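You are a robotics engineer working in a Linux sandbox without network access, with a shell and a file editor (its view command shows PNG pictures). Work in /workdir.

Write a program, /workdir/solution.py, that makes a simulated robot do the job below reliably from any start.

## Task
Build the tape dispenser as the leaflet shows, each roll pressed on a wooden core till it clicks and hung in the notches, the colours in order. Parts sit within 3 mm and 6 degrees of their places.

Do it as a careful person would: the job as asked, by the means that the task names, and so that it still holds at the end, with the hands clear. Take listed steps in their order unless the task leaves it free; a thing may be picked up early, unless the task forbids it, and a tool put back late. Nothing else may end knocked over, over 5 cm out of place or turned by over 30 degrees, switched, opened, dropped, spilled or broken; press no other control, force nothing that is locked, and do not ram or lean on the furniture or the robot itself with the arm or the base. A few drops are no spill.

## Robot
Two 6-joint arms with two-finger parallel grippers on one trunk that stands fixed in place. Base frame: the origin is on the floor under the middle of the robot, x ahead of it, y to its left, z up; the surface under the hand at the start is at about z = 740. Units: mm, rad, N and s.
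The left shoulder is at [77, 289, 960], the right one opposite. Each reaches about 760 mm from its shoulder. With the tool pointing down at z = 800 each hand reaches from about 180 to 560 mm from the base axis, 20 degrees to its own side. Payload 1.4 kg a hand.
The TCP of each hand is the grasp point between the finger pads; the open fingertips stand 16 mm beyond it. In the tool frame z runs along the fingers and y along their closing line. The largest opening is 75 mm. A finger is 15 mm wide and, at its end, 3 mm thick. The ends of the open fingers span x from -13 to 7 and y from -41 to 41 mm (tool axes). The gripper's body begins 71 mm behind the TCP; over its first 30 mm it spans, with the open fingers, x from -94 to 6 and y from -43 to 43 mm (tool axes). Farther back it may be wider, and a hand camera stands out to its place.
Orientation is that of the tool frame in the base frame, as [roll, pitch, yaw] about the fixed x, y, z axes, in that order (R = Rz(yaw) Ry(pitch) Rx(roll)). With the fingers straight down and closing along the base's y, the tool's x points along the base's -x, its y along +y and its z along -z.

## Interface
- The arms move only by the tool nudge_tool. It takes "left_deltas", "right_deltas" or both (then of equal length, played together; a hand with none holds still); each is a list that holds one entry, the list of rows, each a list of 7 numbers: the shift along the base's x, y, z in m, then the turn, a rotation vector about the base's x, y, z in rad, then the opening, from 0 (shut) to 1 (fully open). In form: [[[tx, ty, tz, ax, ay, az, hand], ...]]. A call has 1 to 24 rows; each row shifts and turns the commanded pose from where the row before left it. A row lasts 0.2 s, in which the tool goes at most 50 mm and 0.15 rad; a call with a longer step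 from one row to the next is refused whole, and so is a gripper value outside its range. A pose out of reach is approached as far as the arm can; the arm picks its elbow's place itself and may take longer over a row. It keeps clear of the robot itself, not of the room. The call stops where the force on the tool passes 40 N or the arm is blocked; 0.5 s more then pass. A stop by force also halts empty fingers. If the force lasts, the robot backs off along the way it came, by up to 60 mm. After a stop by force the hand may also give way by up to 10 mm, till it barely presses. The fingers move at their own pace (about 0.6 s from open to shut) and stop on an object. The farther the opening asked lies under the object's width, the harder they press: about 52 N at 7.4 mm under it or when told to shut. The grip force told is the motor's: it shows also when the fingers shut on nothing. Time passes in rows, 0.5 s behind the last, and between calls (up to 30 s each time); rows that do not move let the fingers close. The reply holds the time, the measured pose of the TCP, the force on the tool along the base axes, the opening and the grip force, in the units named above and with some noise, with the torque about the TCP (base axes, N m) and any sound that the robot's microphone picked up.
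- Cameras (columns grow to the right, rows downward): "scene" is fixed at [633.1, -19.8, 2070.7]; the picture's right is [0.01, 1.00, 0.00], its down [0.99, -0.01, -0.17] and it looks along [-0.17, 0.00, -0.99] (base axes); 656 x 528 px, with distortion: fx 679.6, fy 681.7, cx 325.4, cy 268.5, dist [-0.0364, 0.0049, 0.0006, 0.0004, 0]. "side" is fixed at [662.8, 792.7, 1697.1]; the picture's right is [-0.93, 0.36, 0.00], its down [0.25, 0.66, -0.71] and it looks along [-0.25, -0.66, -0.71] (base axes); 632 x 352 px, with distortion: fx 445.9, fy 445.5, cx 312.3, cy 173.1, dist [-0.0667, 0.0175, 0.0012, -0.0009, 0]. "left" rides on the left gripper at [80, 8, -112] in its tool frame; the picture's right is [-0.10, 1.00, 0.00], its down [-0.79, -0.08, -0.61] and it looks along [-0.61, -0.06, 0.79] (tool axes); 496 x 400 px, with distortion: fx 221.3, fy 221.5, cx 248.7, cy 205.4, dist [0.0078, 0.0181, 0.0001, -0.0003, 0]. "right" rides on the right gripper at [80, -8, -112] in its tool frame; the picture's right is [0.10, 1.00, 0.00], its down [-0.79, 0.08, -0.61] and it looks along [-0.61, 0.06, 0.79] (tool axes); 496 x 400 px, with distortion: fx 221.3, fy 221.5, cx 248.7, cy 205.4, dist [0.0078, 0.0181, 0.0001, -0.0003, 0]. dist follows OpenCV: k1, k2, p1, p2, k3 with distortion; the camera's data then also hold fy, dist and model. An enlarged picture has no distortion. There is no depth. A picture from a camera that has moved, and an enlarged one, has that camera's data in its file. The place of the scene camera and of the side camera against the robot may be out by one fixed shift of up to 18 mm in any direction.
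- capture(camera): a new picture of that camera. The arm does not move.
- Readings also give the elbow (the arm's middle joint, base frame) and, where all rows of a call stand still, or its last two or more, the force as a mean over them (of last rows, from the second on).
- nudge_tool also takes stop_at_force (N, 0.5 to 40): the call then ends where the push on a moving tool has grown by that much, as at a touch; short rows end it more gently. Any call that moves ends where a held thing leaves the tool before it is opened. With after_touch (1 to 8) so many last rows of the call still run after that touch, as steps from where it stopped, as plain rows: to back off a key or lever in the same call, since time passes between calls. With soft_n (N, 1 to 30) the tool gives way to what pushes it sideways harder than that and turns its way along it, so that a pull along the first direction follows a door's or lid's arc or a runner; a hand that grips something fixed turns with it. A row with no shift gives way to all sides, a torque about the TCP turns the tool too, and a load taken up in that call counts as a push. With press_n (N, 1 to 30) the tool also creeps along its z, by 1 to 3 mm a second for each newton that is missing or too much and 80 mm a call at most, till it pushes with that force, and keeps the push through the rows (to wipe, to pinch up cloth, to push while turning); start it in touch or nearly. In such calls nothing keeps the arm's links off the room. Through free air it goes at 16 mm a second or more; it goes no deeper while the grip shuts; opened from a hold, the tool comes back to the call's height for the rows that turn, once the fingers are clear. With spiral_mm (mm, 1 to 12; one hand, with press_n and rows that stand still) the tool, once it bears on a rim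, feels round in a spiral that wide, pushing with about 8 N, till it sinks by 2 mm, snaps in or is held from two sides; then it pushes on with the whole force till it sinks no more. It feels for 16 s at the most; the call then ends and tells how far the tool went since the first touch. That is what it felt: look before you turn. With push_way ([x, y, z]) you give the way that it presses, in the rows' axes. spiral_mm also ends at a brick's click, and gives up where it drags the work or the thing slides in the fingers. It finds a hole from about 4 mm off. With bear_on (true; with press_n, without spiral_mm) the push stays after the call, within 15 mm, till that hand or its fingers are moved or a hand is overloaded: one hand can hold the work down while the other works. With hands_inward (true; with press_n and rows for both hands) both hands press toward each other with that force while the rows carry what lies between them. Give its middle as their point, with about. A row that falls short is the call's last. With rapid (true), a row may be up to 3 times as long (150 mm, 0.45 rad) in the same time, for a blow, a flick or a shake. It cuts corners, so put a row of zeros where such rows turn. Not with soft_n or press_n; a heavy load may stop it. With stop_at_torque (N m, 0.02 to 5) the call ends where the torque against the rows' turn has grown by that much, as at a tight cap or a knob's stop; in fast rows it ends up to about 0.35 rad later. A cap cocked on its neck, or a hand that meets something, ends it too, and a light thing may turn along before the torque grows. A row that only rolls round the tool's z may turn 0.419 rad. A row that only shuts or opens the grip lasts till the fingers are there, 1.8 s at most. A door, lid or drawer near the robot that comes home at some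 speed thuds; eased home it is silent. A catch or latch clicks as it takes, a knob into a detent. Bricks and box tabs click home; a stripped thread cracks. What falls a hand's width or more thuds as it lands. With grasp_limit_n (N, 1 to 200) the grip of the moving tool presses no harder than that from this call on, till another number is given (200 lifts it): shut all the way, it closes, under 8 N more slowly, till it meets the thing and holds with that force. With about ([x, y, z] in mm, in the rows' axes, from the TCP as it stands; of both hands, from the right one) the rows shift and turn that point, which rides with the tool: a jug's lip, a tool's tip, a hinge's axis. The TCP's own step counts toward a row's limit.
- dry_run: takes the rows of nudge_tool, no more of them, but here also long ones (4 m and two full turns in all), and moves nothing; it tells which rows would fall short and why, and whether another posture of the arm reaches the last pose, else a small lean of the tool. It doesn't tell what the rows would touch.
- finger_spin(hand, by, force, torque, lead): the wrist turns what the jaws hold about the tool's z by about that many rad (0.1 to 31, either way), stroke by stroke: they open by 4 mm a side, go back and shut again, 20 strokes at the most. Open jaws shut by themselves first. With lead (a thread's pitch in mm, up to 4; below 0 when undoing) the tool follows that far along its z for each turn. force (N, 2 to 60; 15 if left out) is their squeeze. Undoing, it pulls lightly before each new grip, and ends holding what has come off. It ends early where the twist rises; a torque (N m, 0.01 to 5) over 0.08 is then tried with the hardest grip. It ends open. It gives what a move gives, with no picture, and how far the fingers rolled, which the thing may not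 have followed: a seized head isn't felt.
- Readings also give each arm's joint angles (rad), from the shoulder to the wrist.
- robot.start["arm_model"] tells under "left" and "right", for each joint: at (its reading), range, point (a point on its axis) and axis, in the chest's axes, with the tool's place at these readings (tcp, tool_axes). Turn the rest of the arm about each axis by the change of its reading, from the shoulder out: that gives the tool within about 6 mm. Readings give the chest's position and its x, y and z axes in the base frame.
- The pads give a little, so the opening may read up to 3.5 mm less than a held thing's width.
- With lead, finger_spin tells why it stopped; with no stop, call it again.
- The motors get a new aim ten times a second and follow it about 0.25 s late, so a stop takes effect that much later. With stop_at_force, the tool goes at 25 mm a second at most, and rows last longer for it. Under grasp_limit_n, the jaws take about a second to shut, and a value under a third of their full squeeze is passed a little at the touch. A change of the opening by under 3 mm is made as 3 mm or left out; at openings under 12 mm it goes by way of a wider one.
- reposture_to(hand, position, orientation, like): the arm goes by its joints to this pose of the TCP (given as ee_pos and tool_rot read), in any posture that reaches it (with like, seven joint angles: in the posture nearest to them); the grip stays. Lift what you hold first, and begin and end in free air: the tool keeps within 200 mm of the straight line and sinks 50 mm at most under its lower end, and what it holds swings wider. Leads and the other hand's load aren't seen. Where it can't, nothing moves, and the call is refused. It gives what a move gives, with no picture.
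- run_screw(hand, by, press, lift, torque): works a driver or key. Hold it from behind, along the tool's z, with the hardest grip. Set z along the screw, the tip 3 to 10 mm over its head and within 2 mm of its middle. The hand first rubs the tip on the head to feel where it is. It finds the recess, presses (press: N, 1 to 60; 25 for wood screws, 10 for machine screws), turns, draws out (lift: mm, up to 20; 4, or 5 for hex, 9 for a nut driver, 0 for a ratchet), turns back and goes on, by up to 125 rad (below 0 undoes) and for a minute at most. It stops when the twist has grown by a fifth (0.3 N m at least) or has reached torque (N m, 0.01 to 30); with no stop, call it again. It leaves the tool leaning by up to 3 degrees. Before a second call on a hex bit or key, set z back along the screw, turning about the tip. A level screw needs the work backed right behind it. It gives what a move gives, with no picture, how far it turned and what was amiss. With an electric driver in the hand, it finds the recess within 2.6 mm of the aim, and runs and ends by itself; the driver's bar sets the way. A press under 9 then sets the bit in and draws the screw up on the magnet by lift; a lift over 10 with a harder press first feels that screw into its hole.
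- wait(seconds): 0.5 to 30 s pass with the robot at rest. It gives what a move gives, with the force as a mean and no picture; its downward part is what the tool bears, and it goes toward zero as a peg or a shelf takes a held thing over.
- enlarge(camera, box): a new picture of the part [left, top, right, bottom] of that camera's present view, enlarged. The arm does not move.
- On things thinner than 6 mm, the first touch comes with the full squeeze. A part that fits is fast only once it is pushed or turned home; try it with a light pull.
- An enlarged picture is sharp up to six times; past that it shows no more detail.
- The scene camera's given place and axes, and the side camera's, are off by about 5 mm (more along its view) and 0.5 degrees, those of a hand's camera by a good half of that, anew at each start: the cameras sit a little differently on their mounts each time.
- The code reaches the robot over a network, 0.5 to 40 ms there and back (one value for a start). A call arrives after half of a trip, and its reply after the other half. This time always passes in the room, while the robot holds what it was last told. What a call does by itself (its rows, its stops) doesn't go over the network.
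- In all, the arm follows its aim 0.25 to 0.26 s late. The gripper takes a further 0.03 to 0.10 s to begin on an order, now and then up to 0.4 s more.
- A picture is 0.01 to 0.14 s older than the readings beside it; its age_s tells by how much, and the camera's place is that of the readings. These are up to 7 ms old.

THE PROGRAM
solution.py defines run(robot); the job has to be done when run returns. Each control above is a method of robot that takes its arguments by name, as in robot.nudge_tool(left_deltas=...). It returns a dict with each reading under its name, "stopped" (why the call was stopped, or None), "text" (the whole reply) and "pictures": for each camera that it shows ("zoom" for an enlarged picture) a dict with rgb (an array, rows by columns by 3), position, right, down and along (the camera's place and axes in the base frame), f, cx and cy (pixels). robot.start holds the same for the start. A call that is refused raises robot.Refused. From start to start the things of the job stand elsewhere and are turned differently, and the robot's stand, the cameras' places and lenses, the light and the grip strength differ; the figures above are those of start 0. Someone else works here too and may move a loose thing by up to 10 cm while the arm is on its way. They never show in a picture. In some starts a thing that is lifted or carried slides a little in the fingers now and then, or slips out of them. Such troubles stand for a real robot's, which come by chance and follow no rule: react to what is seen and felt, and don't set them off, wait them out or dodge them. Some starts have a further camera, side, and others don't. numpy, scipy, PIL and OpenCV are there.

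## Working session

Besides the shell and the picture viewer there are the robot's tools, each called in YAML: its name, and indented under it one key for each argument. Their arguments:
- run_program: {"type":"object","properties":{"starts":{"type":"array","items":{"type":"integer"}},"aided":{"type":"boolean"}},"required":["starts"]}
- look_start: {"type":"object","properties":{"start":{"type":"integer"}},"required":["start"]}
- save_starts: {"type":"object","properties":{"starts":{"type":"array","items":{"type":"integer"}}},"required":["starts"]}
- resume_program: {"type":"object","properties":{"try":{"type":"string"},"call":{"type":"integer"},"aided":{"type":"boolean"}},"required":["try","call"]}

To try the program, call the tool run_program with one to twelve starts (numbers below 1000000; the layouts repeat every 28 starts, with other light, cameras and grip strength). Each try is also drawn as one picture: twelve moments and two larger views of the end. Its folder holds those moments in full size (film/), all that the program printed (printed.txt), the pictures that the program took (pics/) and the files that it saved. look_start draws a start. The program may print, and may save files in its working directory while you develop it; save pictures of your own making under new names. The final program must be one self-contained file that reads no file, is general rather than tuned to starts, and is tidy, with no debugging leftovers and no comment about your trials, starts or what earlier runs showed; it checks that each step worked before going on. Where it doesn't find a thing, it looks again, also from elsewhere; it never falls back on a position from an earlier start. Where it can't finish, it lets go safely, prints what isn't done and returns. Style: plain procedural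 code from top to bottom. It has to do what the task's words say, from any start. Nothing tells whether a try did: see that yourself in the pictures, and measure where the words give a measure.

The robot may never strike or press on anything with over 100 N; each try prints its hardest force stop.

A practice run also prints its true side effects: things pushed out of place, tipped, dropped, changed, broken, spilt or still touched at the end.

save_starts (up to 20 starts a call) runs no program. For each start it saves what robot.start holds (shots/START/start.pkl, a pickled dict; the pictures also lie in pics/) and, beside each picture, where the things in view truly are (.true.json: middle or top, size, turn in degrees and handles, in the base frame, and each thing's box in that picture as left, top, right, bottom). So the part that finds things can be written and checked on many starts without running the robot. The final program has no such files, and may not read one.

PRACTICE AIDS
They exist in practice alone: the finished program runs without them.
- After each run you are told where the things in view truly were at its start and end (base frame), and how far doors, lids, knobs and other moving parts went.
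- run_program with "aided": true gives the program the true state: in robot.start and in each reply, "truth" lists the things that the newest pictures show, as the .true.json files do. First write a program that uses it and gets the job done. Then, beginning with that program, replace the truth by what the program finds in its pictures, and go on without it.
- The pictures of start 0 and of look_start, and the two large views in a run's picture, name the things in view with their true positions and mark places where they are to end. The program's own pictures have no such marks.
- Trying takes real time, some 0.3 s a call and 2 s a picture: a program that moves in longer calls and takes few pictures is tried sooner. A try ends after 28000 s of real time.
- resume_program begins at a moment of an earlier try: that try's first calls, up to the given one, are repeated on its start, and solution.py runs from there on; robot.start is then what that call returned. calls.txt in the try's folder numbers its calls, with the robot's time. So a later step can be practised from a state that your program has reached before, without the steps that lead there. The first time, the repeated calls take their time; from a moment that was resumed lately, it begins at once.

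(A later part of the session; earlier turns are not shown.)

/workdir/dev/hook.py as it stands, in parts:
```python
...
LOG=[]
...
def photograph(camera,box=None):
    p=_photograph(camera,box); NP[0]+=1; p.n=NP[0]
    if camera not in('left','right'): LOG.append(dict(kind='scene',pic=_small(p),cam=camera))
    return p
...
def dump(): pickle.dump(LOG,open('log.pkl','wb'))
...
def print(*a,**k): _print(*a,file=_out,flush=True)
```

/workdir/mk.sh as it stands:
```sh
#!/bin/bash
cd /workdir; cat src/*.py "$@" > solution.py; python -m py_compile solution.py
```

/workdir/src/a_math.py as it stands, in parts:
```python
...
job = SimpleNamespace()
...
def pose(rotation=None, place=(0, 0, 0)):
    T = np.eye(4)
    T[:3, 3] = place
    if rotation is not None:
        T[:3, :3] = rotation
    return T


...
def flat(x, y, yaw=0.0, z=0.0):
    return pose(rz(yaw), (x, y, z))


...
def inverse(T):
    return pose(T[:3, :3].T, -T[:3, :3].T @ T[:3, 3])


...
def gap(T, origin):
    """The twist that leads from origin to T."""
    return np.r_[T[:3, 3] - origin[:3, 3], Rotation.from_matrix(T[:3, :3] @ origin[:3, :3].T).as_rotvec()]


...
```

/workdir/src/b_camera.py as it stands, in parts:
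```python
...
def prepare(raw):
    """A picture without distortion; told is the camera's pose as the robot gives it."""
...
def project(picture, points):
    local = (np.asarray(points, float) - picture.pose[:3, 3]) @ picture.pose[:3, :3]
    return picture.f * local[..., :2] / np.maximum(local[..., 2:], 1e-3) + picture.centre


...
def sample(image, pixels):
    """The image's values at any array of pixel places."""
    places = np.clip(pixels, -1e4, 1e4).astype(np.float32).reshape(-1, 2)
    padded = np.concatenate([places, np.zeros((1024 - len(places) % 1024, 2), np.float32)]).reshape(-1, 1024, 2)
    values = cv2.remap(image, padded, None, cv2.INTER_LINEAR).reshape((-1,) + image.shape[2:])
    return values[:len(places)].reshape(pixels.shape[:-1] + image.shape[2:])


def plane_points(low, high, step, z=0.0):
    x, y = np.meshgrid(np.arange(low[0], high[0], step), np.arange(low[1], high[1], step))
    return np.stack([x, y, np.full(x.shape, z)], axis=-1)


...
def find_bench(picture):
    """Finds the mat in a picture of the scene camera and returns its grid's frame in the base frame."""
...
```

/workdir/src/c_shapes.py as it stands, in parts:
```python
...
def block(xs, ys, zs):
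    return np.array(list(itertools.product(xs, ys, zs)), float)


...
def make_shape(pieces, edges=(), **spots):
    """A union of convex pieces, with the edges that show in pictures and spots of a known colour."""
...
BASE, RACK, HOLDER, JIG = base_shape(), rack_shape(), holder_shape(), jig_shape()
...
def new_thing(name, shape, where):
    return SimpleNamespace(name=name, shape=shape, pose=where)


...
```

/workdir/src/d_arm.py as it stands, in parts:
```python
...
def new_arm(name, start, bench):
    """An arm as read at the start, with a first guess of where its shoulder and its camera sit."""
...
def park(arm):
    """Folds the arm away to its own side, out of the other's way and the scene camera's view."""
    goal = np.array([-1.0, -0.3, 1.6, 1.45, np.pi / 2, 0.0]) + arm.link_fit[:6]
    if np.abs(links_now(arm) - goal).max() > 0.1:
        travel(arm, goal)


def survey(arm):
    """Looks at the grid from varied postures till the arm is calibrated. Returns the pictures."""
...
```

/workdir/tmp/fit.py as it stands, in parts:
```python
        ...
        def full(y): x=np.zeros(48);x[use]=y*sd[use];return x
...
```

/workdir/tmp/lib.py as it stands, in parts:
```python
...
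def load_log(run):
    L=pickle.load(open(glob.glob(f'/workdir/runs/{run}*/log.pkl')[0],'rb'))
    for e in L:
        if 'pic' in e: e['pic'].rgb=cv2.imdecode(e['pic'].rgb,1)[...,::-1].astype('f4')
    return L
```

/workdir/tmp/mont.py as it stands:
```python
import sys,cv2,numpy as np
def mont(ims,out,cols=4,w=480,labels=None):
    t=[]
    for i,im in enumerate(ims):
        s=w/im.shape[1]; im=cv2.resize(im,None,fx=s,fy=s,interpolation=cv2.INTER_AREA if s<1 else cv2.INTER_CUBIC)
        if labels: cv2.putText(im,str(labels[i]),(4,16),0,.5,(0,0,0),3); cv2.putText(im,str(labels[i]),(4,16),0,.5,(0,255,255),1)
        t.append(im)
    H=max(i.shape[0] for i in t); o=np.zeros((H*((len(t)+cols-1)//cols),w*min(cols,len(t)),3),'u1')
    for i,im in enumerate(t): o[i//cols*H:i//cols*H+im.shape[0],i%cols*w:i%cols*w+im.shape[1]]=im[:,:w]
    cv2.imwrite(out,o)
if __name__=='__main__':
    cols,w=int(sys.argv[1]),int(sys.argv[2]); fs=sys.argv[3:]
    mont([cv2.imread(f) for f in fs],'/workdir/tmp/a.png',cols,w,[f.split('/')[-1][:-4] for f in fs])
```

```bash
cd /workdir; cat > dev/e9.py <<'E'
def fixed_things(bench):
    return [new_thing('trunk',make_shape([block((-200,110),(-400,400),(850,925))]),inverse(bench)),
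      new_thing('leaflet',make_shape([np.array([(x,y,z) for x in(20,545) for y,z in((256,0),(445,268),(450,0))],float)]),np.eye(4)),
      new_thing('nb',make_shape([block((690,1200),(-50,450),(0,70)),np.array([(x,y,z) for x in(700,1200) for y,z in((256,0),(445,268),(450,0))],float)]),np.eye(4)),
      new_thing('rack',RACK,flat(110,180)),new_thing('holder',HOLDER,flat(125,70)),new_thing('jig',JIG,flat(495,180))]
def run(robot):
  try:
    job.robot=robot; sc=prepare(robot.start['pictures']['scene']); bench=find_bench(sc); job.things=fixed_things(bench)
    L,R=[new_arm(n,robot.start,bench) for n in('left','right')]
    park(L);park(R); sc=photograph('scene'); bench=find_bench(sc); LOG[-1]['pic'].pose=sc.pose
    LOG.append(dict(kind='bench',bench=bench))
    for x in(-60,200,460):
      for y in(-60,195):
        px=project(sc,block((x-15,x+275),(y-15,y+270),(0,30)))
        lo,hi=np.maximum(px.min(0),0),np.minimum(px.max(0),sc.size)
        p=photograph('scene',np.r_[lo,hi]); LOG[-1]['pic'].pose=sc.pose@inverse(sc.told)@p.told
    if 'side' in robot.start['pictures']: photograph('side')
    survey(R);park(R);survey(L)
    for a in(L,R): print(np.degrees(a.link_fit).reshape(4,6),gap(a.eye,a.first_eye),a.lag*1e3)
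  except Exception: traceback.print_exc()
  dump()
E
./mk.sh dev/hook.py dev/e9.py
```

```text
(no output)
```

run_program:
  starts: [2,4,5,7,9,11,12,13,15,19,21,27]

```text
start 2: the program ran to its end; ended at 119 s after 54 calls; force stops 0; side effects: none; picture: runs/015_start2/film.png
truly, at the start (base frame, mm): dispenser base middle [486.0, -37.0, 748.0], turned -66.0 degrees; notched cheek middle [694.0, 107.0, 772.0], turned -135.0 degrees; notched cheek middle [669.0, 82.0, 772.0], turned -135.0 degrees; notched cheek middle [643.0, 57.0, 772.0], turned -135.0 degrees; notched cheek middle [618.0, 31.0, 772.0], turned -135.0 degrees; notched cheek middle [593.0, 6.0, 772.0], turned -135.0 degrees; combed rail middle [555.0, 124.0, 757.0], turned -135.0 degrees; wooden core middle [424.0, -214.0, 761.0], turned -135.0 degrees; wooden core middle [370.0, -268.0, 761.0], turned -135.0 degrees; wooden core middle [383.0, -123.0, 756.0], turned 85.0 degrees; wooden core middle [364.0, -399.0, 754.0], turned -12.0 degrees; red tape roll middle [287.0, -319.0, 747.0], turned -106.0 degrees; yellow tape roll middle [344.0, 24.0, 747.0], turned 73.0 degrees; green tape roll middle [224.0, -220.0, 747.0], turned -119.0 degrees; blue tape roll middle [299.0, -101.0, 747.0], turned -139.0 degrees; pink paper block middle [232.0, -404.0, 755.0], turned -136.0 degrees
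truly, at the end (base frame, mm): dispenser base middle [486.0, -37.0, 748.0], turned -66.0 degrees; notched cheek middle [694.0, 107.0, 772.0], turned -135.0 degrees; notched cheek middle [669.0, 82.0, 772.0], turned -135.0 degrees; notched cheek middle [643.0, 57.0, 772.0], turned -135.0 degrees; notched cheek middle [618.0, 31.0, 772.0], turned -135.0 degrees; notched cheek middle [593.0, 6.0, 772.0], turned -135.0 degrees; combed rail middle [555.0, 124.0, 757.0], turned -135.0 degrees; wooden core middle [424.0, -214.0, 761.0], turned -135.0 degrees; wooden core middle [370.0, -268.0, 761.0], turned -135.0 degrees; wooden core middle [383.0, -123.0, 756.0], turned 85.0 degrees; wooden core middle [364.0, -399.0, 754.0], turned -12.0 degrees; red tape roll middle [287.0, -319.0, 747.0], turned -106.0 degrees; yellow tape roll middle [344.0, 24.0, 747.0], turned 73.0 degrees; green tape roll middle [224.0, -220.0, 747.0], turned -119.0 degrees; blue tape roll middle [299.0, -101.0, 747.0], turned -139.0 degrees; green paper block middle [163.0, -451.0, 755.0], turned -136.0 degrees

start 4: the program ran to its end; ended at 138 s after 66 calls; force stops 0; side effects: none; picture: runs/015_start4/film.png
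truly, at the start (base frame, mm): dispenser base middle [451.0, -63.0, 748.0], turned 146.0 degrees; notched cheek middle [694.0, 107.0, 772.0], turned -135.0 degrees; notched cheek middle [669.0, 82.0, 772.0], turned -135.0 degrees; notched cheek middle [643.0, 57.0, 772.0], turned -135.0 degrees; notched cheek middle [618.0, 31.0, 772.0], turned -135.0 degrees; notched cheek middle [593.0, 6.0, 772.0], turned -135.0 degrees; combed rail middle [555.0, 124.0, 757.0], turned -135.0 degrees; wooden core middle [450.0, -438.0, 754.0], turned 75.0 degrees; wooden core middle [404.0, -393.0, 754.0], turned -53.0 degrees; wooden core middle [249.0, -81.0, 754.0], turned 171.0 degrees; wooden core middle [297.0, -190.0, 756.0], turned -140.0 degrees; red tape roll middle [281.0, -339.0, 747.0], turned -127.0 degrees; yellow tape roll middle [325.0, -113.0, 747.0], turned -134.0 degrees; green tape roll middle [233.0, -267.0, 747.0], turned -135.0 degrees; blue tape roll middle [207.0, -141.0, 747.0], turned -105.0 degrees; pink paper block middle [232.0, -404.0, 755.0], turned -136.0 degrees
truly, at the end (base frame, mm): dispenser base middle [451.0, -63.0, 748.0], turned 146.0 degrees; notched cheek middle [694.0, 107.0, 772.0], turned -135.0 degrees; notched cheek middle [669.0, 82.0, 772.0], turned -135.0 degrees; notched cheek middle [643.0, 57.0, 772.0], turned -135.0 degrees; notched cheek middle [618.0, 31.0, 772.0], turned -135.0 degrees; notched cheek middle [593.0, 6.0, 772.0], turned -135.0 degrees; combed rail middle [555.0, 124.0, 757.0], turned -135.0 degrees; wooden core middle [450.0, -438.0, 754.0], turned 75.0 degrees; wooden core middle [404.0, -393.0, 754.0], turned -53.0 degrees; wooden core middle [249.0, -81.0, 754.0], turned 171.0 degrees; wooden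 core middle [297.0, -190.0, 756.0], turned -140.0 degrees; red tape roll middle [281.0, -339.0, 747.0], turned -127.0 degrees; yellow tape roll middle [325.0, -113.0, 747.0], turned -134.0 degrees; green tape roll middle [233.0, -267.0, 747.0], turned -135.0 degrees; blue tape roll middle [207.0, -141.0, 747.0], turned -105.0 degrees; green paper block middle [163.0, -451.0, 755.0], turned -136.0 degrees

start 5: the program ran to its end; ended at 120 s after 55 calls; force stops 0; side effects: none; picture: runs/015_start5/film.png
truly, at the start (base frame, mm): dispenser base middle [497.0, -88.0, 748.0], turned -146.0 degrees; notched cheek middle [694.0, 107.0, 772.0], turned -135.0 degrees; notched cheek middle [669.0, 82.0, 772.0], turned -135.0 degrees; notched cheek middle [643.0, 57.0, 772.0], turned -135.0 degrees; notched cheek middle [618.0, 31.0, 772.0], turned -135.0 degrees; notched cheek middle [593.0, 6.0, 772.0], turned -135.0 degrees; combed rail middle [555.0, 124.0, 757.0], turned -135.0 degrees; wooden core middle [424.0, -214.0, 761.0], turned -135.0 degrees; wooden core middle [355.0, -307.0, 755.0], turned 157.0 degrees; wooden core middle [454.0, 65.0, 754.0], turned 180.0 degrees; wooden core middle [347.0, -95.0, 754.0], turned -152.0 degrees; red tape roll middle [458.0, -433.0, 747.0], turned -61.0 degrees; yellow tape roll middle [404.0, -16.0, 747.0], turned -170.0 degrees; green tape roll middle [209.0, -203.0, 747.0], turned -120.0 degrees; blue tape roll middle [296.0, -21.0, 747.0], turned -4.0 degrees; leaflet middle [638.0, -198.0, 873.0], turned -136.0 degrees
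truly, at the end (base frame, mm): dispenser base middle [497.0, -88.0, 748.0], turned -146.0 degrees; notched cheek middle [694.0, 107.0, 772.0], turned -135.0 degrees; notched cheek middle [669.0, 82.0, 772.0], turned -135.0 degrees; notched cheek middle [643.0, 57.0, 772.0], turned -135.0 degrees; notched cheek middle [618.0, 31.0, 772.0], turned -135.0 degrees; notched cheek middle [593.0, 6.0, 772.0], turned -135.0 degrees; combed rail middle [555.0, 124.0, 757.0], turned -135.0 degrees; wooden core middle [424.0, -214.0, 761.0], turned -135.0 degrees; wooden core middle [355.0, -307.0, 755.0], turned 157.0 degrees; wooden core middle [454.0, 65.0, 754.0], turned 180.0 degrees; wooden core middle [347.0, -95.0, 754.0], turned -152.0 degrees; red tape roll middle [458.0, -433.0, 747.0], turned -61.0 degrees; yellow tape roll middle [404.0, -16.0, 747.0], turned -170.0 degrees; green tape roll middle [209.0, -203.0, 747.0], turned -120.0 degrees; blue tape roll middle [296.0, -21.0, 747.0], turned -4.0 degrees; leaflet middle [638.0, -198.0, 873.0], turned -136.0 degrees

start 7: the program ran to its end; ended at 122 s after 54 calls; force stops 0; side effects: none; picture: runs/015_start7/film.png
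truly, at the start (base frame, mm): dispenser base middle [436.0, 92.0, 748.0], turned -36.0 degrees; notched cheek middle [694.0, 178.0, 772.0], turned -135.0 degrees; notched cheek middle [669.0, 153.0, 772.0], turned -135.0 degrees; notched cheek middle [643.0, 128.0, 772.0], turned -135.0 degrees; notched cheek middle [618.0, 102.0, 772.0], turned -135.0 degrees; notched cheek middle [593.0, 77.0, 772.0], turned -135.0 degrees; combed rail middle [555.0, 195.0, 757.0], turned -135.0 degrees; wooden core middle [549.0, -5.0, 754.0], turned -32.0 degrees; wooden core middle [414.0, -322.0, 754.0], turned -95.0 degrees; wooden core middle [402.0, -61.0, 754.0], turned -8.0 degrees; wooden core middle [329.0, 51.0, 754.0], turned -102.0 degrees; red tape roll middle [302.0, -235.0, 747.0], turned -119.0 degrees; yellow tape roll middle [287.0, -16.0, 747.0], turned -125.0 degrees; green tape roll middle [374.0, -394.0, 747.0], turned 148.0 degrees; blue tape roll middle [234.0, -84.0, 747.0], turned -121.0 degrees; pink paper block middle [232.0, -333.0, 755.0], turned -136.0 degrees
truly, at the end (base frame, mm): dispenser base middle [436.0, 92.0, 748.0], turned -36.0 degrees; notched cheek middle [694.0, 178.0, 772.0], turned -135.0 degrees; notched cheek middle [669.0, 153.0, 772.0], turned -135.0 degrees; notched cheek middle [643.0, 128.0, 772.0], turned -135.0 degrees; notched cheek middle [618.0, 102.0, 772.0], turned -135.0 degrees; notched cheek middle [593.0, 77.0, 772.0], turned -135.0 degrees; combed rail middle [555.0, 195.0, 757.0], turned -135.0 degrees; wooden core middle [549.0, -5.0, 754.0], turned -32.0 degrees; wooden core middle [414.0, -322.0, 754.0], turned -95.0 degrees; wooden core middle [402.0, -61.0, 754.0], turned -8.0 degrees; wooden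 core middle [329.0, 51.0, 754.0], turned -102.0 degrees; red tape roll middle [302.0, -235.0, 747.0], turned -119.0 degrees; yellow tape roll middle [287.0, -16.0, 747.0], turned -125.0 degrees; green tape roll middle [374.0, -394.0, 747.0], turned 148.0 degrees; blue tape roll middle [234.0, -84.0, 747.0], turned -121.0 degrees; leaflet middle [142.0, -623.0, 873.0], turned -135.0 degrees

start 9: the program ran to its end; ended at 116 s after 52 calls; force stops 0; side effects: none; picture: runs/015_start9/film.png
truly, at the start (base frame, mm): dispenser base middle [544.0, 66.0, 748.0], turned 123.0 degrees; notched cheek middle [730.0, 214.0, 772.0], turned -135.0 degrees; notched cheek middle [704.0, 188.0, 772.0], turned -135.0 degrees; notched cheek middle [679.0, 163.0, 772.0], turned -135.0 degrees; notched cheek middle [653.0, 137.0, 772.0], turned -135.0 degrees; notched cheek middle [628.0, 112.0, 772.0], turned -135.0 degrees; combed rail middle [590.0, 230.0, 757.0], turned -135.0 degrees; wooden core middle [459.0, -108.0, 761.0], turned -135.0 degrees; wooden core middle [399.0, -328.0, 754.0], turned 26.0 degrees; wooden core middle [326.0, -151.0, 754.0], turned 149.0 degrees; wooden core middle [348.0, -266.0, 754.0], turned 117.0 degrees; red tape roll middle [502.0, -44.0, 747.0], turned -46.0 degrees; yellow tape roll middle [381.0, 33.0, 747.0], turned 130.0 degrees; green tape roll middle [354.0, 114.0, 747.0], turned -18.0 degrees; blue tape roll middle [259.0, -15.0, 747.0], turned -130.0 degrees; pink paper block middle [268.0, -298.0, 755.0], turned -136.0 degrees
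truly, at the end (base frame, mm): dispenser base middle [544.0, 66.0, 748.0], turned 123.0 degrees; notched cheek middle [730.0, 214.0, 772.0], turned -135.0 degrees; notched cheek middle [704.0, 188.0, 772.0], turned -135.0 degrees; notched cheek middle [679.0, 163.0, 772.0], turned -135.0 degrees; notched cheek middle [653.0, 137.0, 772.0], turned -135.0 degrees; notched cheek middle [628.0, 112.0, 772.0], turned -135.0 degrees; combed rail middle [590.0, 230.0, 757.0], turned -135.0 degrees; wooden core middle [459.0, -108.0, 761.0], turned -135.0 degrees; wooden core middle [399.0, -328.0, 754.0], turned 26.0 degrees; wooden core middle [326.0, -151.0, 754.0], turned 149.0 degrees; wooden core middle [348.0, -266.0, 754.0], turned 117.0 degrees; red tape roll middle [502.0, -44.0, 747.0], turned -46.0 degrees; yellow tape roll middle [381.0, 33.0, 747.0], turned 130.0 degrees; green tape roll middle [354.0, 114.0, 747.0], turned -18.0 degrees; blue tape roll middle [259.0, -15.0, 747.0], turned -130.0 degrees; pink paper block middle [268.0, -298.0, 755.0], turned -136.0 degrees

start 11: the program ran to its end; ended at 113 s after 52 calls; force stops 0; side effects: none; picture: runs/015_start11/film.png
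truly, at the start (base frame, mm): dispenser base middle [480.0, 83.0, 748.0], turned -126.0 degrees; notched cheek middle [730.0, 214.0, 772.0], turned -135.0 degrees; notched cheek middle [704.0, 188.0, 772.0], turned -135.0 degrees; notched cheek middle [679.0, 163.0, 772.0], turned -135.0 degrees; notched cheek middle [653.0, 137.0, 772.0], turned -135.0 degrees; notched cheek middle [628.0, 112.0, 772.0], turned -135.0 degrees; combed rail middle [590.0, 230.0, 757.0], turned -135.0 degrees; wooden core middle [332.0, -84.0, 756.0], turned 55.0 degrees; wooden core middle [533.0, -41.0, 754.0], turned 38.0 degrees; wooden core middle [543.0, 279.0, 754.0], turned 102.0 degrees; wooden core middle [470.0, -311.0, 754.0], turned 165.0 degrees; red tape roll middle [343.0, -222.0, 747.0], turned -160.0 degrees; yellow tape roll middle [384.0, 139.0, 747.0], turned -152.0 degrees; green tape roll middle [235.0, -139.0, 747.0], turned -160.0 degrees; blue tape roll middle [300.0, 3.0, 747.0], turned -157.0 degrees; pink paper block middle [268.0, -298.0, 755.0], turned -136.0 degrees
truly, at the end (base frame, mm): dispenser base middle [480.0, 83.0, 748.0], turned -126.0 degrees; notched cheek middle [730.0, 214.0, 772.0], turned -135.0 degrees; notched cheek middle [704.0, 188.0, 772.0], turned -135.0 degrees; notched cheek middle [679.0, 163.0, 772.0], turned -135.0 degrees; notched cheek middle [653.0, 137.0, 772.0], turned -135.0 degrees; notched cheek middle [628.0, 112.0, 772.0], turned -135.0 degrees; combed rail middle [590.0, 230.0, 757.0], turned -135.0 degrees; wooden core middle [332.0, -84.0, 756.0], turned 55.0 degrees; wooden core middle [533.0, -41.0, 754.0], turned 38.0 degrees; wooden core middle [543.0, 279.0, 754.0], turned 102.0 degrees; wooden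 core middle [470.0, -311.0, 754.0], turned 165.0 degrees; red tape roll middle [343.0, -222.0, 747.0], turned -160.0 degrees; yellow tape roll middle [384.0, 139.0, 747.0], turned -152.0 degrees; green tape roll middle [235.0, -139.0, 747.0], turned -160.0 degrees; blue tape roll middle [300.0, 3.0, 747.0], turned -157.0 degrees; pink paper block middle [268.0, -298.0, 755.0], turned -136.0 degrees

start 12: the program ran to its end; ended at 111 s after 54 calls; force stops 0; side effects: none; picture: runs/015_start12/film.png
truly, at the start (base frame, mm): dispenser base middle [525.0, -12.0, 748.0], turned 43.0 degrees; notched cheek middle [565.0, 267.0, 772.0], turned -90.0 degrees; notched cheek middle [565.0, 231.0, 772.0], turned -90.0 degrees; notched cheek middle [565.0, 195.0, 772.0], turned -90.0 degrees; notched cheek middle [565.0, 159.0, 772.0], turned -90.0 degrees; notched cheek middle [565.0, 123.0, 772.0], turned -90.0 degrees; combed rail middle [455.0, 180.0, 757.0], turned -90.0 degrees; wooden core middle [393.0, -204.0, 754.0], turned 115.0 degrees; wooden core middle [706.0, -286.0, 754.0], turned -172.0 degrees; wooden core middle [529.0, -152.0, 761.0], turned -90.0 degrees; wooden core middle [380.0, -35.0, 754.0], turned 22.0 degrees; red tape roll middle [772.0, -339.0, 747.0], turned -87.0 degrees; yellow tape roll middle [385.0, 57.0, 747.0], turned 108.0 degrees; green tape roll middle [554.0, -335.0, 747.0], turned -96.0 degrees; blue tape roll middle [465.0, -145.0, 747.0], turned -89.0 degrees; front cover middle [447.0, -504.0, 755.0], turned -89.0 degrees
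truly, at the end (base frame, mm): dispenser base middle [525.0, -12.0, 748.0], turned 43.0 degrees; notched cheek middle [565.0, 267.0, 772.0], turned -90.0 degrees; notched cheek middle [565.0, 231.0, 772.0], turned -90.0 degrees; notched cheek middle [565.0, 195.0, 772.0], turned -90.0 degrees; notched cheek middle [565.0, 159.0, 772.0], turned -90.0 degrees; notched cheek middle [565.0, 123.0, 772.0], turned -90.0 degrees; combed rail middle [455.0, 180.0, 757.0], turned -90.0 degrees; wooden core middle [393.0, -204.0, 754.0], turned 115.0 degrees; wooden core middle [706.0, -286.0, 754.0], turned -172.0 degrees; wooden core middle [529.0, -152.0, 761.0], turned -90.0 degrees; wooden core middle [380.0, -35.0, 754.0], turned 22.0 degrees; red tape roll middle [772.0, -339.0, 747.0], turned -87.0 degrees; yellow tape roll middle [385.0, 57.0, 747.0], turned 108.0 degrees; green tape roll middle [554.0, -335.0, 747.0], turned -96.0 degrees; blue tape roll middle [465.0, -145.0, 747.0], turned -89.0 degrees; leaflet middle [736.0, 4.0, 873.0], turned -88.0 degrees

start 13: the program ran to its end; ended at 108 s after 50 calls; force stops 0; side effects: none; picture: runs/015_start13/film.png
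truly, at the start (base frame, mm): dispenser base middle [499.0, 57.0, 748.0], turned -77.0 degrees; notched cheek middle [515.0, 317.0, 772.0], turned -90.0 degrees; notched cheek middle [515.0, 281.0, 772.0], turned -90.0 degrees; notched cheek middle [515.0, 245.0, 772.0], turned -90.0 degrees; notched cheek middle [515.0, 209.0, 772.0], turned -90.0 degrees; notched cheek middle [515.0, 173.0, 772.0], turned -90.0 degrees; combed rail middle [405.0, 230.0, 757.0], turned -90.0 degrees; wooden core middle [551.0, -102.0, 761.0], turned -90.0 degrees; wooden core middle [735.0, -285.0, 754.0], turned 131.0 degrees; wooden core middle [658.0, -279.0, 754.0], turned 52.0 degrees; wooden core middle [357.0, -88.0, 754.0], turned 54.0 degrees; red tape roll middle [529.0, -259.0, 747.0], turned 136.0 degrees; yellow tape roll middle [350.0, 158.0, 747.0], turned -168.0 degrees; green tape roll middle [424.0, -241.0, 747.0], turned -100.0 degrees; blue tape roll middle [371.0, 39.0, 747.0], turned -23.0 degrees; front cover middle [397.0, -454.0, 755.0], turned -89.0 degrees
truly, at the end (base frame, mm): dispenser base middle [499.0, 57.0, 748.0], turned -77.0 degrees; notched cheek middle [515.0, 317.0, 772.0], turned -90.0 degrees; notched cheek middle [515.0, 281.0, 772.0], turned -90.0 degrees; notched cheek middle [515.0, 245.0, 772.0], turned -90.0 degrees; notched cheek middle [515.0, 209.0, 772.0], turned -90.0 degrees; notched cheek middle [515.0, 173.0, 772.0], turned -90.0 degrees; combed rail middle [405.0, 230.0, 757.0], turned -90.0 degrees; wooden core middle [551.0, -102.0, 761.0], turned -90.0 degrees; wooden core middle [735.0, -285.0, 754.0], turned 131.0 degrees; wooden core middle [658.0, -279.0, 754.0], turned 52.0 degrees; wooden core middle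 [357.0, -88.0, 754.0], turned 54.0 degrees; red tape roll middle [529.0, -259.0, 747.0], turned 136.0 degrees; yellow tape roll middle [350.0, 158.0, 747.0], turned -168.0 degrees; green tape roll middle [424.0, -241.0, 747.0], turned -100.0 degrees; blue tape roll middle [371.0, 39.0, 747.0], turned -23.0 degrees; leaflet middle [695.0, 41.0, 873.0], turned -90.0 degrees

start 15: the program ran to its end; ended at 112 s after 52 calls; force stops 0; side effects: none; picture: runs/015_start15/film.png
truly, at the start (base frame, mm): dispenser base middle [422.0, 71.0, 748.0], turned 173.0 degrees; notched cheek middle [694.0, 178.0, 772.0], turned -135.0 degrees; notched cheek middle [669.0, 153.0, 772.0], turned -135.0 degrees; notched cheek middle [643.0, 128.0, 772.0], turned -135.0 degrees; notched cheek middle [618.0, 102.0, 772.0], turned -135.0 degrees; notched cheek middle [593.0, 77.0, 772.0], turned -135.0 degrees; combed rail middle [555.0, 195.0, 757.0], turned -135.0 degrees; wooden core middle [526.0, -23.0, 754.0], turned -158.0 degrees; wooden core middle [368.0, -243.0, 756.0], turned -164.0 degrees; wooden core middle [287.0, -130.0, 756.0], turned -47.0 degrees; wooden core middle [470.0, -85.0, 754.0], turned -131.0 degrees; red tape roll middle [247.0, -203.0, 747.0], turned -5.0 degrees; yellow tape roll middle [289.0, 10.0, 747.0], turned -149.0 degrees; green tape roll middle [402.0, -342.0, 747.0], turned 36.0 degrees; blue tape roll middle [210.0, -91.0, 747.0], turned -121.0 degrees; leaflet middle [623.0, -142.0, 873.0], turned -135.0 degrees
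truly, at the end (base frame, mm): dispenser base middle [422.0, 71.0, 748.0], turned 173.0 degrees; notched cheek middle [694.0, 178.0, 772.0], turned -135.0 degrees; notched cheek middle [669.0, 153.0, 772.0], turned -135.0 degrees; notched cheek middle [643.0, 128.0, 772.0], turned -135.0 degrees; notched cheek middle [618.0, 102.0, 772.0], turned -135.0 degrees; notched cheek middle [593.0, 77.0, 772.0], turned -135.0 degrees; combed rail middle [555.0, 195.0, 757.0], turned -135.0 degrees; wooden core middle [526.0, -23.0, 754.0], turned -158.0 degrees; wooden core middle [368.0, -243.0, 756.0], turned -164.0 degrees; wooden core middle [287.0, -130.0, 756.0], turned -47.0 degrees; wooden core middle [470.0, -85.0, 754.0], turned -131.0 degrees; red tape roll middle [247.0, -203.0, 747.0], turned -5.0 degrees; yellow tape roll middle [289.0, 10.0, 747.0], turned -149.0 degrees; green tape roll middle [402.0, -342.0, 747.0], turned 36.0 degrees; blue tape roll middle [210.0, -91.0, 747.0], turned -121.0 degrees; pink paper block middle [232.0, -333.0, 755.0], turned -136.0 degrees

start 19: the program ran to its end; ended at 122 s after 55 calls; force stops 0; side effects: none; picture: runs/015_start19/film.png
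truly, at the start (base frame, mm): dispenser base middle [480.0, -57.0, 748.0], turned 122.0 degrees; notched cheek middle [694.0, 107.0, 772.0], turned -135.0 degrees; notched cheek middle [669.0, 82.0, 772.0], turned -135.0 degrees; notched cheek middle [643.0, 57.0, 772.0], turned -135.0 degrees; notched cheek middle [618.0, 31.0, 772.0], turned -135.0 degrees; notched cheek middle [593.0, 6.0, 772.0], turned -135.0 degrees; combed rail middle [555.0, 124.0, 757.0], turned -135.0 degrees; wooden core middle [346.0, 0.0, 754.0], turned -116.0 degrees; wooden core middle [313.0, -322.0, 754.0], turned -122.0 degrees; wooden core middle [414.0, -157.0, 756.0], turned 93.0 degrees; wooden core middle [319.0, -217.0, 761.0], turned -135.0 degrees; red tape roll middle [446.0, -397.0, 747.0], turned -70.0 degrees; yellow tape roll middle [324.0, -108.0, 747.0], turned -117.0 degrees; green tape roll middle [200.0, -239.0, 747.0], turned -135.0 degrees; blue tape roll middle [246.0, -143.0, 747.0], turned -135.0 degrees; pink paper block middle [232.0, -404.0, 755.0], turned -136.0 degrees
truly, at the end (base frame, mm): dispenser base middle [480.0, -57.0, 748.0], turned 122.0 degrees; notched cheek middle [694.0, 107.0, 772.0], turned -135.0 degrees; notched cheek middle [669.0, 82.0, 772.0], turned -135.0 degrees; notched cheek middle [643.0, 57.0, 772.0], turned -135.0 degrees; notched cheek middle [618.0, 31.0, 772.0], turned -135.0 degrees; notched cheek middle [593.0, 6.0, 772.0], turned -135.0 degrees; combed rail middle [555.0, 124.0, 757.0], turned -135.0 degrees; wooden core middle [346.0, 0.0, 754.0], turned -116.0 degrees; wooden core middle [313.0, -322.0, 754.0], turned -122.0 degrees; wooden core middle [414.0, -157.0, 756.0], turned 93.0 degrees; wooden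 core middle [319.0, -217.0, 761.0], turned -135.0 degrees; red tape roll middle [446.0, -397.0, 747.0], turned -70.0 degrees; yellow tape roll middle [324.0, -108.0, 747.0], turned -117.0 degrees; green tape roll middle [200.0, -239.0, 747.0], turned -135.0 degrees; blue tape roll middle [246.0, -143.0, 747.0], turned -135.0 degrees; green paper block middle [163.0, -451.0, 755.0], turned -136.0 degrees

start 21: the program ran to its end; ended at 114 s after 54 calls; force stops 0; side effects: none; picture: runs/015_start21/film.png
truly, at the start (base frame, mm): dispenser base middle [506.0, 61.0, 748.0], turned -92.0 degrees; notched cheek middle [515.0, 317.0, 772.0], turned -90.0 degrees; notched cheek middle [515.0, 281.0, 772.0], turned -90.0 degrees; notched cheek middle [515.0, 245.0, 772.0], turned -90.0 degrees; notched cheek middle [515.0, 209.0, 772.0], turned -90.0 degrees; notched cheek middle [515.0, 173.0, 772.0], turned -90.0 degrees; combed rail middle [405.0, 230.0, 757.0], turned -90.0 degrees; wooden core middle [385.0, -103.0, 754.0], turned -17.0 degrees; wooden core middle [444.0, -112.0, 756.0], turned -138.0 degrees; wooden core middle [612.0, -285.0, 754.0], turned -66.0 degrees; wooden core middle [479.0, -178.0, 761.0], turned -90.0 degrees; red tape roll middle [540.0, -273.0, 747.0], turned 65.0 degrees; yellow tape roll middle [387.0, 95.0, 747.0], turned -107.0 degrees; green tape roll middle [352.0, -245.0, 747.0], turned -99.0 degrees; blue tape roll middle [352.0, 18.0, 747.0], turned 102.0 degrees; front cover middle [397.0, -454.0, 755.0], turned -89.0 degrees
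truly, at the end (base frame, mm): dispenser base middle [506.0, 61.0, 748.0], turned -92.0 degrees; notched cheek middle [515.0, 317.0, 772.0], turned -90.0 degrees; notched cheek middle [515.0, 281.0, 772.0], turned -90.0 degrees; notched cheek middle [515.0, 245.0, 772.0], turned -90.0 degrees; notched cheek middle [515.0, 209.0, 772.0], turned -90.0 degrees; notched cheek middle [515.0, 173.0, 772.0], turned -90.0 degrees; combed rail middle [405.0, 230.0, 757.0], turned -90.0 degrees; wooden core middle [385.0, -103.0, 754.0], turned -17.0 degrees; wooden core middle [444.0, -112.0, 756.0], turned -138.0 degrees; wooden core middle [612.0, -285.0, 754.0], turned -66.0 degrees; wooden core middle [479.0, -178.0, 761.0], turned -90.0 degrees; red tape roll middle [540.0, -273.0, 747.0], turned 65.0 degrees; yellow tape roll middle [387.0, 95.0, 747.0], turned -107.0 degrees; green tape roll middle [352.0, -245.0, 747.0], turned -99.0 degrees; blue tape roll middle [352.0, 18.0, 747.0], turned 102.0 degrees; leaflet middle [683.0, 53.0, 873.0], turned -88.0 degrees

start 27: the program ran to its end; ended at 144 s after 66 calls; force stops 0; side effects: none; picture: runs/015_start27/film.png
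truly, at the start (base frame, mm): dispenser base middle [363.0, 171.0, 748.0], turned -84.0 degrees; notched cheek middle [365.0, 467.0, 772.0], turned -90.0 degrees; notched cheek middle [365.0, 431.0, 772.0], turned -90.0 degrees; notched cheek middle [365.0, 395.0, 772.0], turned -90.0 degrees; notched cheek middle [365.0, 359.0, 772.0], turned -90.0 degrees; notched cheek middle [365.0, 323.0, 772.0], turned -90.0 degrees; combed rail middle [255.0, 380.0, 757.0], turned -90.0 degrees; wooden core middle [419.0, -122.0, 754.0], turned 54.0 degrees; wooden core middle [323.0, -108.0, 754.0], turned -2.0 degrees; wooden core middle [186.0, 56.0, 754.0], turned -42.0 degrees; wooden core middle [329.0, -28.0, 761.0], turned -90.0 degrees; red tape roll middle [541.0, -101.0, 747.0], turned -37.0 degrees; yellow tape roll middle [244.0, 252.0, 747.0], turned 117.0 degrees; green tape roll middle [261.0, -12.0, 747.0], turned 68.0 degrees; blue tape roll middle [226.0, 154.0, 747.0], turned -27.0 degrees; pink paper block middle [400.0, -222.0, 755.0], turned -91.0 degrees
truly, at the end (base frame, mm): dispenser base middle [363.0, 171.0, 748.0], turned -84.0 degrees; notched cheek middle [365.0, 467.0, 772.0], turned -90.0 degrees; notched cheek middle [365.0, 431.0, 772.0], turned -90.0 degrees; notched cheek middle [365.0, 395.0, 772.0], turned -90.0 degrees; notched cheek middle [365.0, 359.0, 772.0], turned -90.0 degrees; notched cheek middle [365.0, 323.0, 772.0], turned -90.0 degrees; combed rail middle [255.0, 380.0, 757.0], turned -90.0 degrees; wooden core middle [419.0, -122.0, 754.0], turned 54.0 degrees; wooden core middle [323.0, -108.0, 754.0], turned -2.0 degrees; wooden core middle [186.0, 56.0, 754.0], turned -42.0 degrees; wooden core middle [329.0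, -28.0, 761.0], turned -90.0 degrees; red tape roll middle [541.0, -101.0, 747.0], turned -37.0 degrees; yellow tape roll middle [244.0, 252.0, 747.0], turned 117.0 degrees; green tape roll middle [261.0, -12.0, 747.0], turned 68.0 degrees; blue tape roll middle [226.0, 154.0, 747.0], turned -27.0 degrees; leaflet middle [541.0, 190.0, 873.0], turned -90.0 degrees
```

```bash
cd /workdir; ls runs | tail -12; ls -la runs/015_start2
```

```text
015_start11
015_start12
015_start13
015_start15
015_start19
015_start2
015_start21
015_start27
015_start4
015_start5
015_start7
015_start9
total 4356
drwxr-xr-x  4 agent agent    4096 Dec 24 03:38 .
drwxr-xr-x 27 agent agent    4096 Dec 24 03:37 ..
-rw-r--r--  1 agent agent    1060 Jan  1  1970 calls.txt
-rw-r--r--  1 agent agent    1940 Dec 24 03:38 debug.txt
drwxr-xr-x  2 agent agent    4096 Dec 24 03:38 film
-rw-r--r--  1 agent agent 1294117 Jan  1  1970 film.png
-rw-r--r--  1 agent agent 3096292 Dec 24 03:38 log.pkl
drwxr-xr-x  2 agent agent    4096 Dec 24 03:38 pics
-rw-r--r--  1 agent agent       0 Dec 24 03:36 printed.txt
-rw-r--r--  1 agent agent   41058 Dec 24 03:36 solution.py
```

```bash
cd /workdir; cat >> tmp/lib.py <<'E'
S15=[2,4,5,7,9,11,12,13,15,19,21,27]
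def tiles_of(L): return [e['pic'] for e in L if e['kind']=='scene' and e['cam']=='scene'][1:7]
def mosaic(tiles,low=(-60,-60),high=(720,450),step=1,z=0):
    P=plane_points(low,high,step,z); out=np.zeros(P.shape[:2]+(3,),'f4'); best=np.full(P.shape[:2],0.)
    for p in tiles:
        px=project(p,P); d=np.minimum(px,p.size-1-px).min(-1); m=d>best; out[m]=sample(p.rgb,px)[m]; best[m]=d[m]
    return np.clip(out[::-1,:,::-1],0,255).astype('u1').copy()
E
cat > tmp/t.py <<'E'
exec(open('tmp/lib.py').read())
ims=[]
for s in S15:
    L=load_log(f'015_start{s}'+'/../015_start%d'%s) if 0 else None
    L=pickle.load(open(f'runs/015_start{s}/log.pkl','rb'))
    for e in L:
        if 'pic' in e: e['pic'].rgb=cv2.imdecode(e['pic'].rgb,1)[...,::-1].astype('f4')
    T=tiles_of(L); ims.append(mosaic(T,z=12)); print(s,T[0].pose[:3,3],[int(p.f) for p in T],T[0].size,[e['cam'] for e in L if e['kind']=='scene'][-1])
mont(ims[:6],'tmp/a.png',2,780,S15[:6]); mont(ims[6:],'tmp/b.png',2,780,S15[6:])
E
python tmp/t.py; grep -h sight runs/015_*/debug.txt | grep -c 'n=0'; cat runs/015_start4/debug.txt runs/015_start27/debug.txt
```

```text
2 [-232.72  143.12  768.21] [1424, 1585, 1663, 1544, 2118, 2023] [656 527] side
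4 [-570.42 -472.58  754.67] [1734, 1969, 2118, 2205, 2502, 2571] [656 527] side
5 [-340.   -446.09 1015.45] [1674, 1993, 2073, 2268, 2325, 2484] [656 527] side
7 [-385.9  -420.   1009.45] [1699, 1978, 2124, 2266, 2402, 2526] [656 527] side
9 [-225.35 -177.12  724.01] [1227, 1311, 1517, 1607, 1899, 1944] [656 527] side
11 [-404.96  287.6  1077.12] [1755, 1647, 2162, 1996, 2570, 2408] [656 527] side
12 [956.55 136.05 837.89] [2515, 2457, 2130, 2089, 1554, 1531] [656 527] side
13 [1057.43  120.52  753.89] [2529, 2437, 2100, 2014, 1660, 1576] [656 527] side
15 [-819.48 -717.81  933.9 ] [2375, 2499, 2732, 2849, 3071, 3202] [656 527] side
19 [ 748.4  -291.43  770.83] [1671, 1836, 1370, 1702, 1310, 1459] [656 527] side
21 [-366.24  279.23  722.94] [1413, 1454, 1800, 1647, 2184, 2208] [656 527] side
27 [-801.   -673.31 1053.19] [2452, 2539, 2800, 2903, 3159, 3249] [656 527] side
17
  sight 9 right n=790 jump [57.2 12.1  0.3] [ 1.4 -4.  -1.3] tcp [650.5 139.7 151.1]
  sight 10 right n=0 jump [0. 0. 0.] [0. 0. 0.] tcp [312.2 157.7 168.6]
  sight 11 right n=1724 jump [  8.5 -12.1  -0.8] [-0.7 -0.6  0.2] tcp [396.9  13.2 120. ]
  sight 12 right n=1065 jump [ 3.5 -0.   0.7] [-0.3 -0.4 -0.2] tcp [600.5 167.2 158.5]
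  sight 13 right n=1364 jump [-1.5  1.3  2.5] [ 0.1  0.2 -0. ] tcp [558.8  54.9 139.9]
  sight 14 right n=0 jump [0. 0. 0.] [0. 0. 0.] tcp [290.8  88.1 121.9]
  sight 15 right n=1283 jump [ 0.3 -2.3  0.3] [-0.4 -0.1  0.1] tcp [401.1 170.7 124.2]
  sight 16 right n=578 jump [-0.2 -0.2  0.2] [-0.1  0.   0. ] tcp [675.9  88.1 170.4]
  sight 17 right n=869 jump [-0.1 -0.2 -0. ] [-0.  0.  0.] tcp [518.8 126.6 146.2]
  sight 18 right n=952 jump [0.8 0.3 0.1] [ 0.1 -0.2 -0. ] tcp [559.4  33.6 178.3]
  sight 19 left n=981 jump [46.5  0.4  4.3] [-1.6 -0.2  0.3] tcp [555.3 -13.9 126. ]
  sight 20 left n=850 jump [ 8.1 -6.8 -5.2] [-0.7 -0.  -0.3] tcp [406.1  -7.9 165.2]
  sight 21 left n=544 jump [-0.7 -9.2 -3.5] [-0.6 -0.2  0.2] tcp [107.9  -0.6 149.1]
  sight 22 left n=0 jump [0. 0. 0.] [0. 0. 0.] tcp [252.  100.2 139.1]
  sight 23 left n=0 jump [0. 0. 0.] [0. 0. 0.] tcp [345.1 144.4 162.3]
  sight 24 left n=422 jump [-0.1 -0.2 -0.2] [-0.  0. -0.] tcp [629.5   3.8 141.6]
  sight 25 left n=0 jump [0. 0. 0.] [0. 0. 0.] tcp [229.8   1.9 137.2]
  sight 26 left n=1125 jump [ 0.3 -0.8 -0.1] [-0.2 -0.1 -0. ] tcp [259.3  28.9 129.6]
  sight 27 left n=1219 jump [ 0.3 -0.5 -0.2] [-0.1  0.  -0.1] tcp [401.9  10.3 148. ]
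  sight 28 left n=783 jump [-1.2  1.3 -0.2] [0.3 0.2 0. ] tcp [346.5  12.9 147.5]
  sight 29 left n=0 jump [0. 0. 0.] [0. 0. 0.] tcp [311.8  47.4 164. ]
  sight 30 left n=1084 jump [0.1 0.  0.1] [ 0.   0.  -0.1] tcp [331.3   7.4 131.6]
[[-0.02 -0.5   1.91  0.47 -0.95  0.16]
 [ 0.   -0.01  0.08 -0.    0.25  0.  ]
 [ 0.   -0.    0.    0.02  0.12  0.  ]
 [-0.19 -0.04 -0.03 -0.04 -0.06 -0.04]] [ 2.14 -0.13 -2.26  0.    0.    0.  ] [[ -3.35 -21.48  -8.39  -9.07  -8.    -6.42]
 [  5.25   9.97  13.62   6.72   9.06   8.36]]
[[ 0.02 -0.56  0.55  2.43  2.56  2.46]
 [ 0.    0.06  0.1   0.49  0.05 -0.  ]
 [ 0.   -0.    0.    0.02  0.07 -0.  ]
 [-0.2  -0.06 -0.03 -0.02 -0.09 -0.05]] [-3.15 -0.38  2.07 -0.   -0.01  0.  ] [[-38.1  -25.35  -0.1   -5.08 -22.05 -10.4 ]
 [ 10.8    0.1   19.53   9.34   1.85  37.59]]
  sight 9 right n=0 jump [0. 0. 0.] [0. 0. 0.] tcp [451.2  83.9 146.2]
  sight 10 right n=0 jump [0. 0. 0.] [0. 0. 0.] tcp [516.6  45.6 135.3]
  sight 11 right n=843 jump [20.7 23.5 -5. ] [-2.2 -3.3 -3. ] tcp [574.2 176.9 153.5]
  sight 12 right n=1447 jump [ 0.8 -1.7 -1.1] [-0.2 -0.4  0.1] tcp [377.  142.7 142.3]
  sight 13 right n=420 jump [1.7 2.  0.1] [ 0.2  0.1 -0. ] tcp [639.5  54.7 172.8]
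  sight 14 right n=618 jump [-2.2  0.4 -2.1] [0.2 0.4 0.1] tcp [508.7 186.  130.9]
  sight 15 right n=0 jump [0. 0. 0.] [0. 0. 0.] tcp [380.4 193.2 131.9]
  sight 16 right n=0 jump [0. 0. 0.] [0. 0. 0.] tcp [635.7 111.7 155.3]
  sight 17 right n=0 jump [0. 0. 0.] [0. 0. 0.] tcp [523.5  74.7 150.3]
  sight 18 right n=495 jump [-1.1 -0.7  0.3] [-0.1  0.2  0.1] tcp [479.3 135.1 149.1]
  sight 19 right n=0 jump [0. 0. 0.] [0. 0. 0.] tcp [578.8  55.4 181.1]
  sight 20 right n=1158 jump [ 0.7 -0.8 -0.5] [-0.1 -0.2  0.1] tcp [360.9  80.  161.5]
  sight 21 right n=0 jump [0. 0. 0.] [0. 0. 0.] tcp [464.3 170.9 130.7]
  sight 22 right n=0 jump [0. 0. 0.] [0. 0. 0.] tcp [551.1  66.8 131.2]
  sight 23 left n=1478 jump [-1.9 14.6  3.3] [3.3 2.5 0. ] tcp [124.6  40.5 151.8]
  sight 24 left n=0 jump [0. 0. 0.] [0. 0. 0.] tcp [521.7 104.7 155. ]
  sight 25 left n=1013 jump [1.7 4.5 0.9] [ 0.6  0.1 -0.1] tcp [283.4  39.7 140.7]
  sight 26 left n=1008 jump [-2.1  2.4 -1.6] [-0.2  0.2  0. ] tcp [293.6 158.6 123. ]
  sight 27 left n=1115 jump [-0.5  0.7 -3.4] [ 0.2  0.  -0. ] tcp [486.6  71.6 132.7]
  sight 28 left n=830 jump [-0.8 -2.9 -2.3] [-0.5  0.1 -0.1] tcp [404.5  68.6 124.8]
  sight 29 left n=1286 jump [-0.  -0.6 -0.4] [-0.1  0.  -0. ] tcp [145.1 107.5 167.4]
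  sight 30 left n=719 jump [-0.2 -0.1 -0.2] [-0.   0.1 -0. ] tcp [337.5   9.2 157.8]
  sight 31 left n=1863 jump [ 0.2  0.6 -0.4] [ 0.2 -0.   0. ] tcp [218.4 136.4 138.8]
[[-0.1  -0.92 -0.5  -2.88  1.45 -0.  ]
 [ 0.    0.07  0.08  0.49  0.28  0.  ]
 [ 0.   -0.   -0.    0.05  0.13  0.  ]
 [-0.15 -0.03 -0.03 -0.04 -0.05 -0.04]] [ 2.37  0.81 -5.31  0.   -0.   -0.  ] [[-3.71 -8.56 -7.05 -8.17 -9.49 -1.32]
 [ 7.86 10.46 10.73  4.29  8.9   5.84]]
[[-0.83  0.17 -0.04  2.49  1.59  1.59]
 [ 0.    0.05  0.03  0.3   0.    0.  ]
 [ 0.    0.   -0.    0.09  0.01  0.  ]
 [-0.17 -0.02 -0.06 -0.03 -0.04 -0.05]] [-0.78 -1.61 -2.99  0.   -0.    0.  ] [[-7.55 -8.93 -4.03 -2.17 -6.43 -7.3 ]
 [ 2.82  9.35  2.4   7.28  3.95  4.38]]
```

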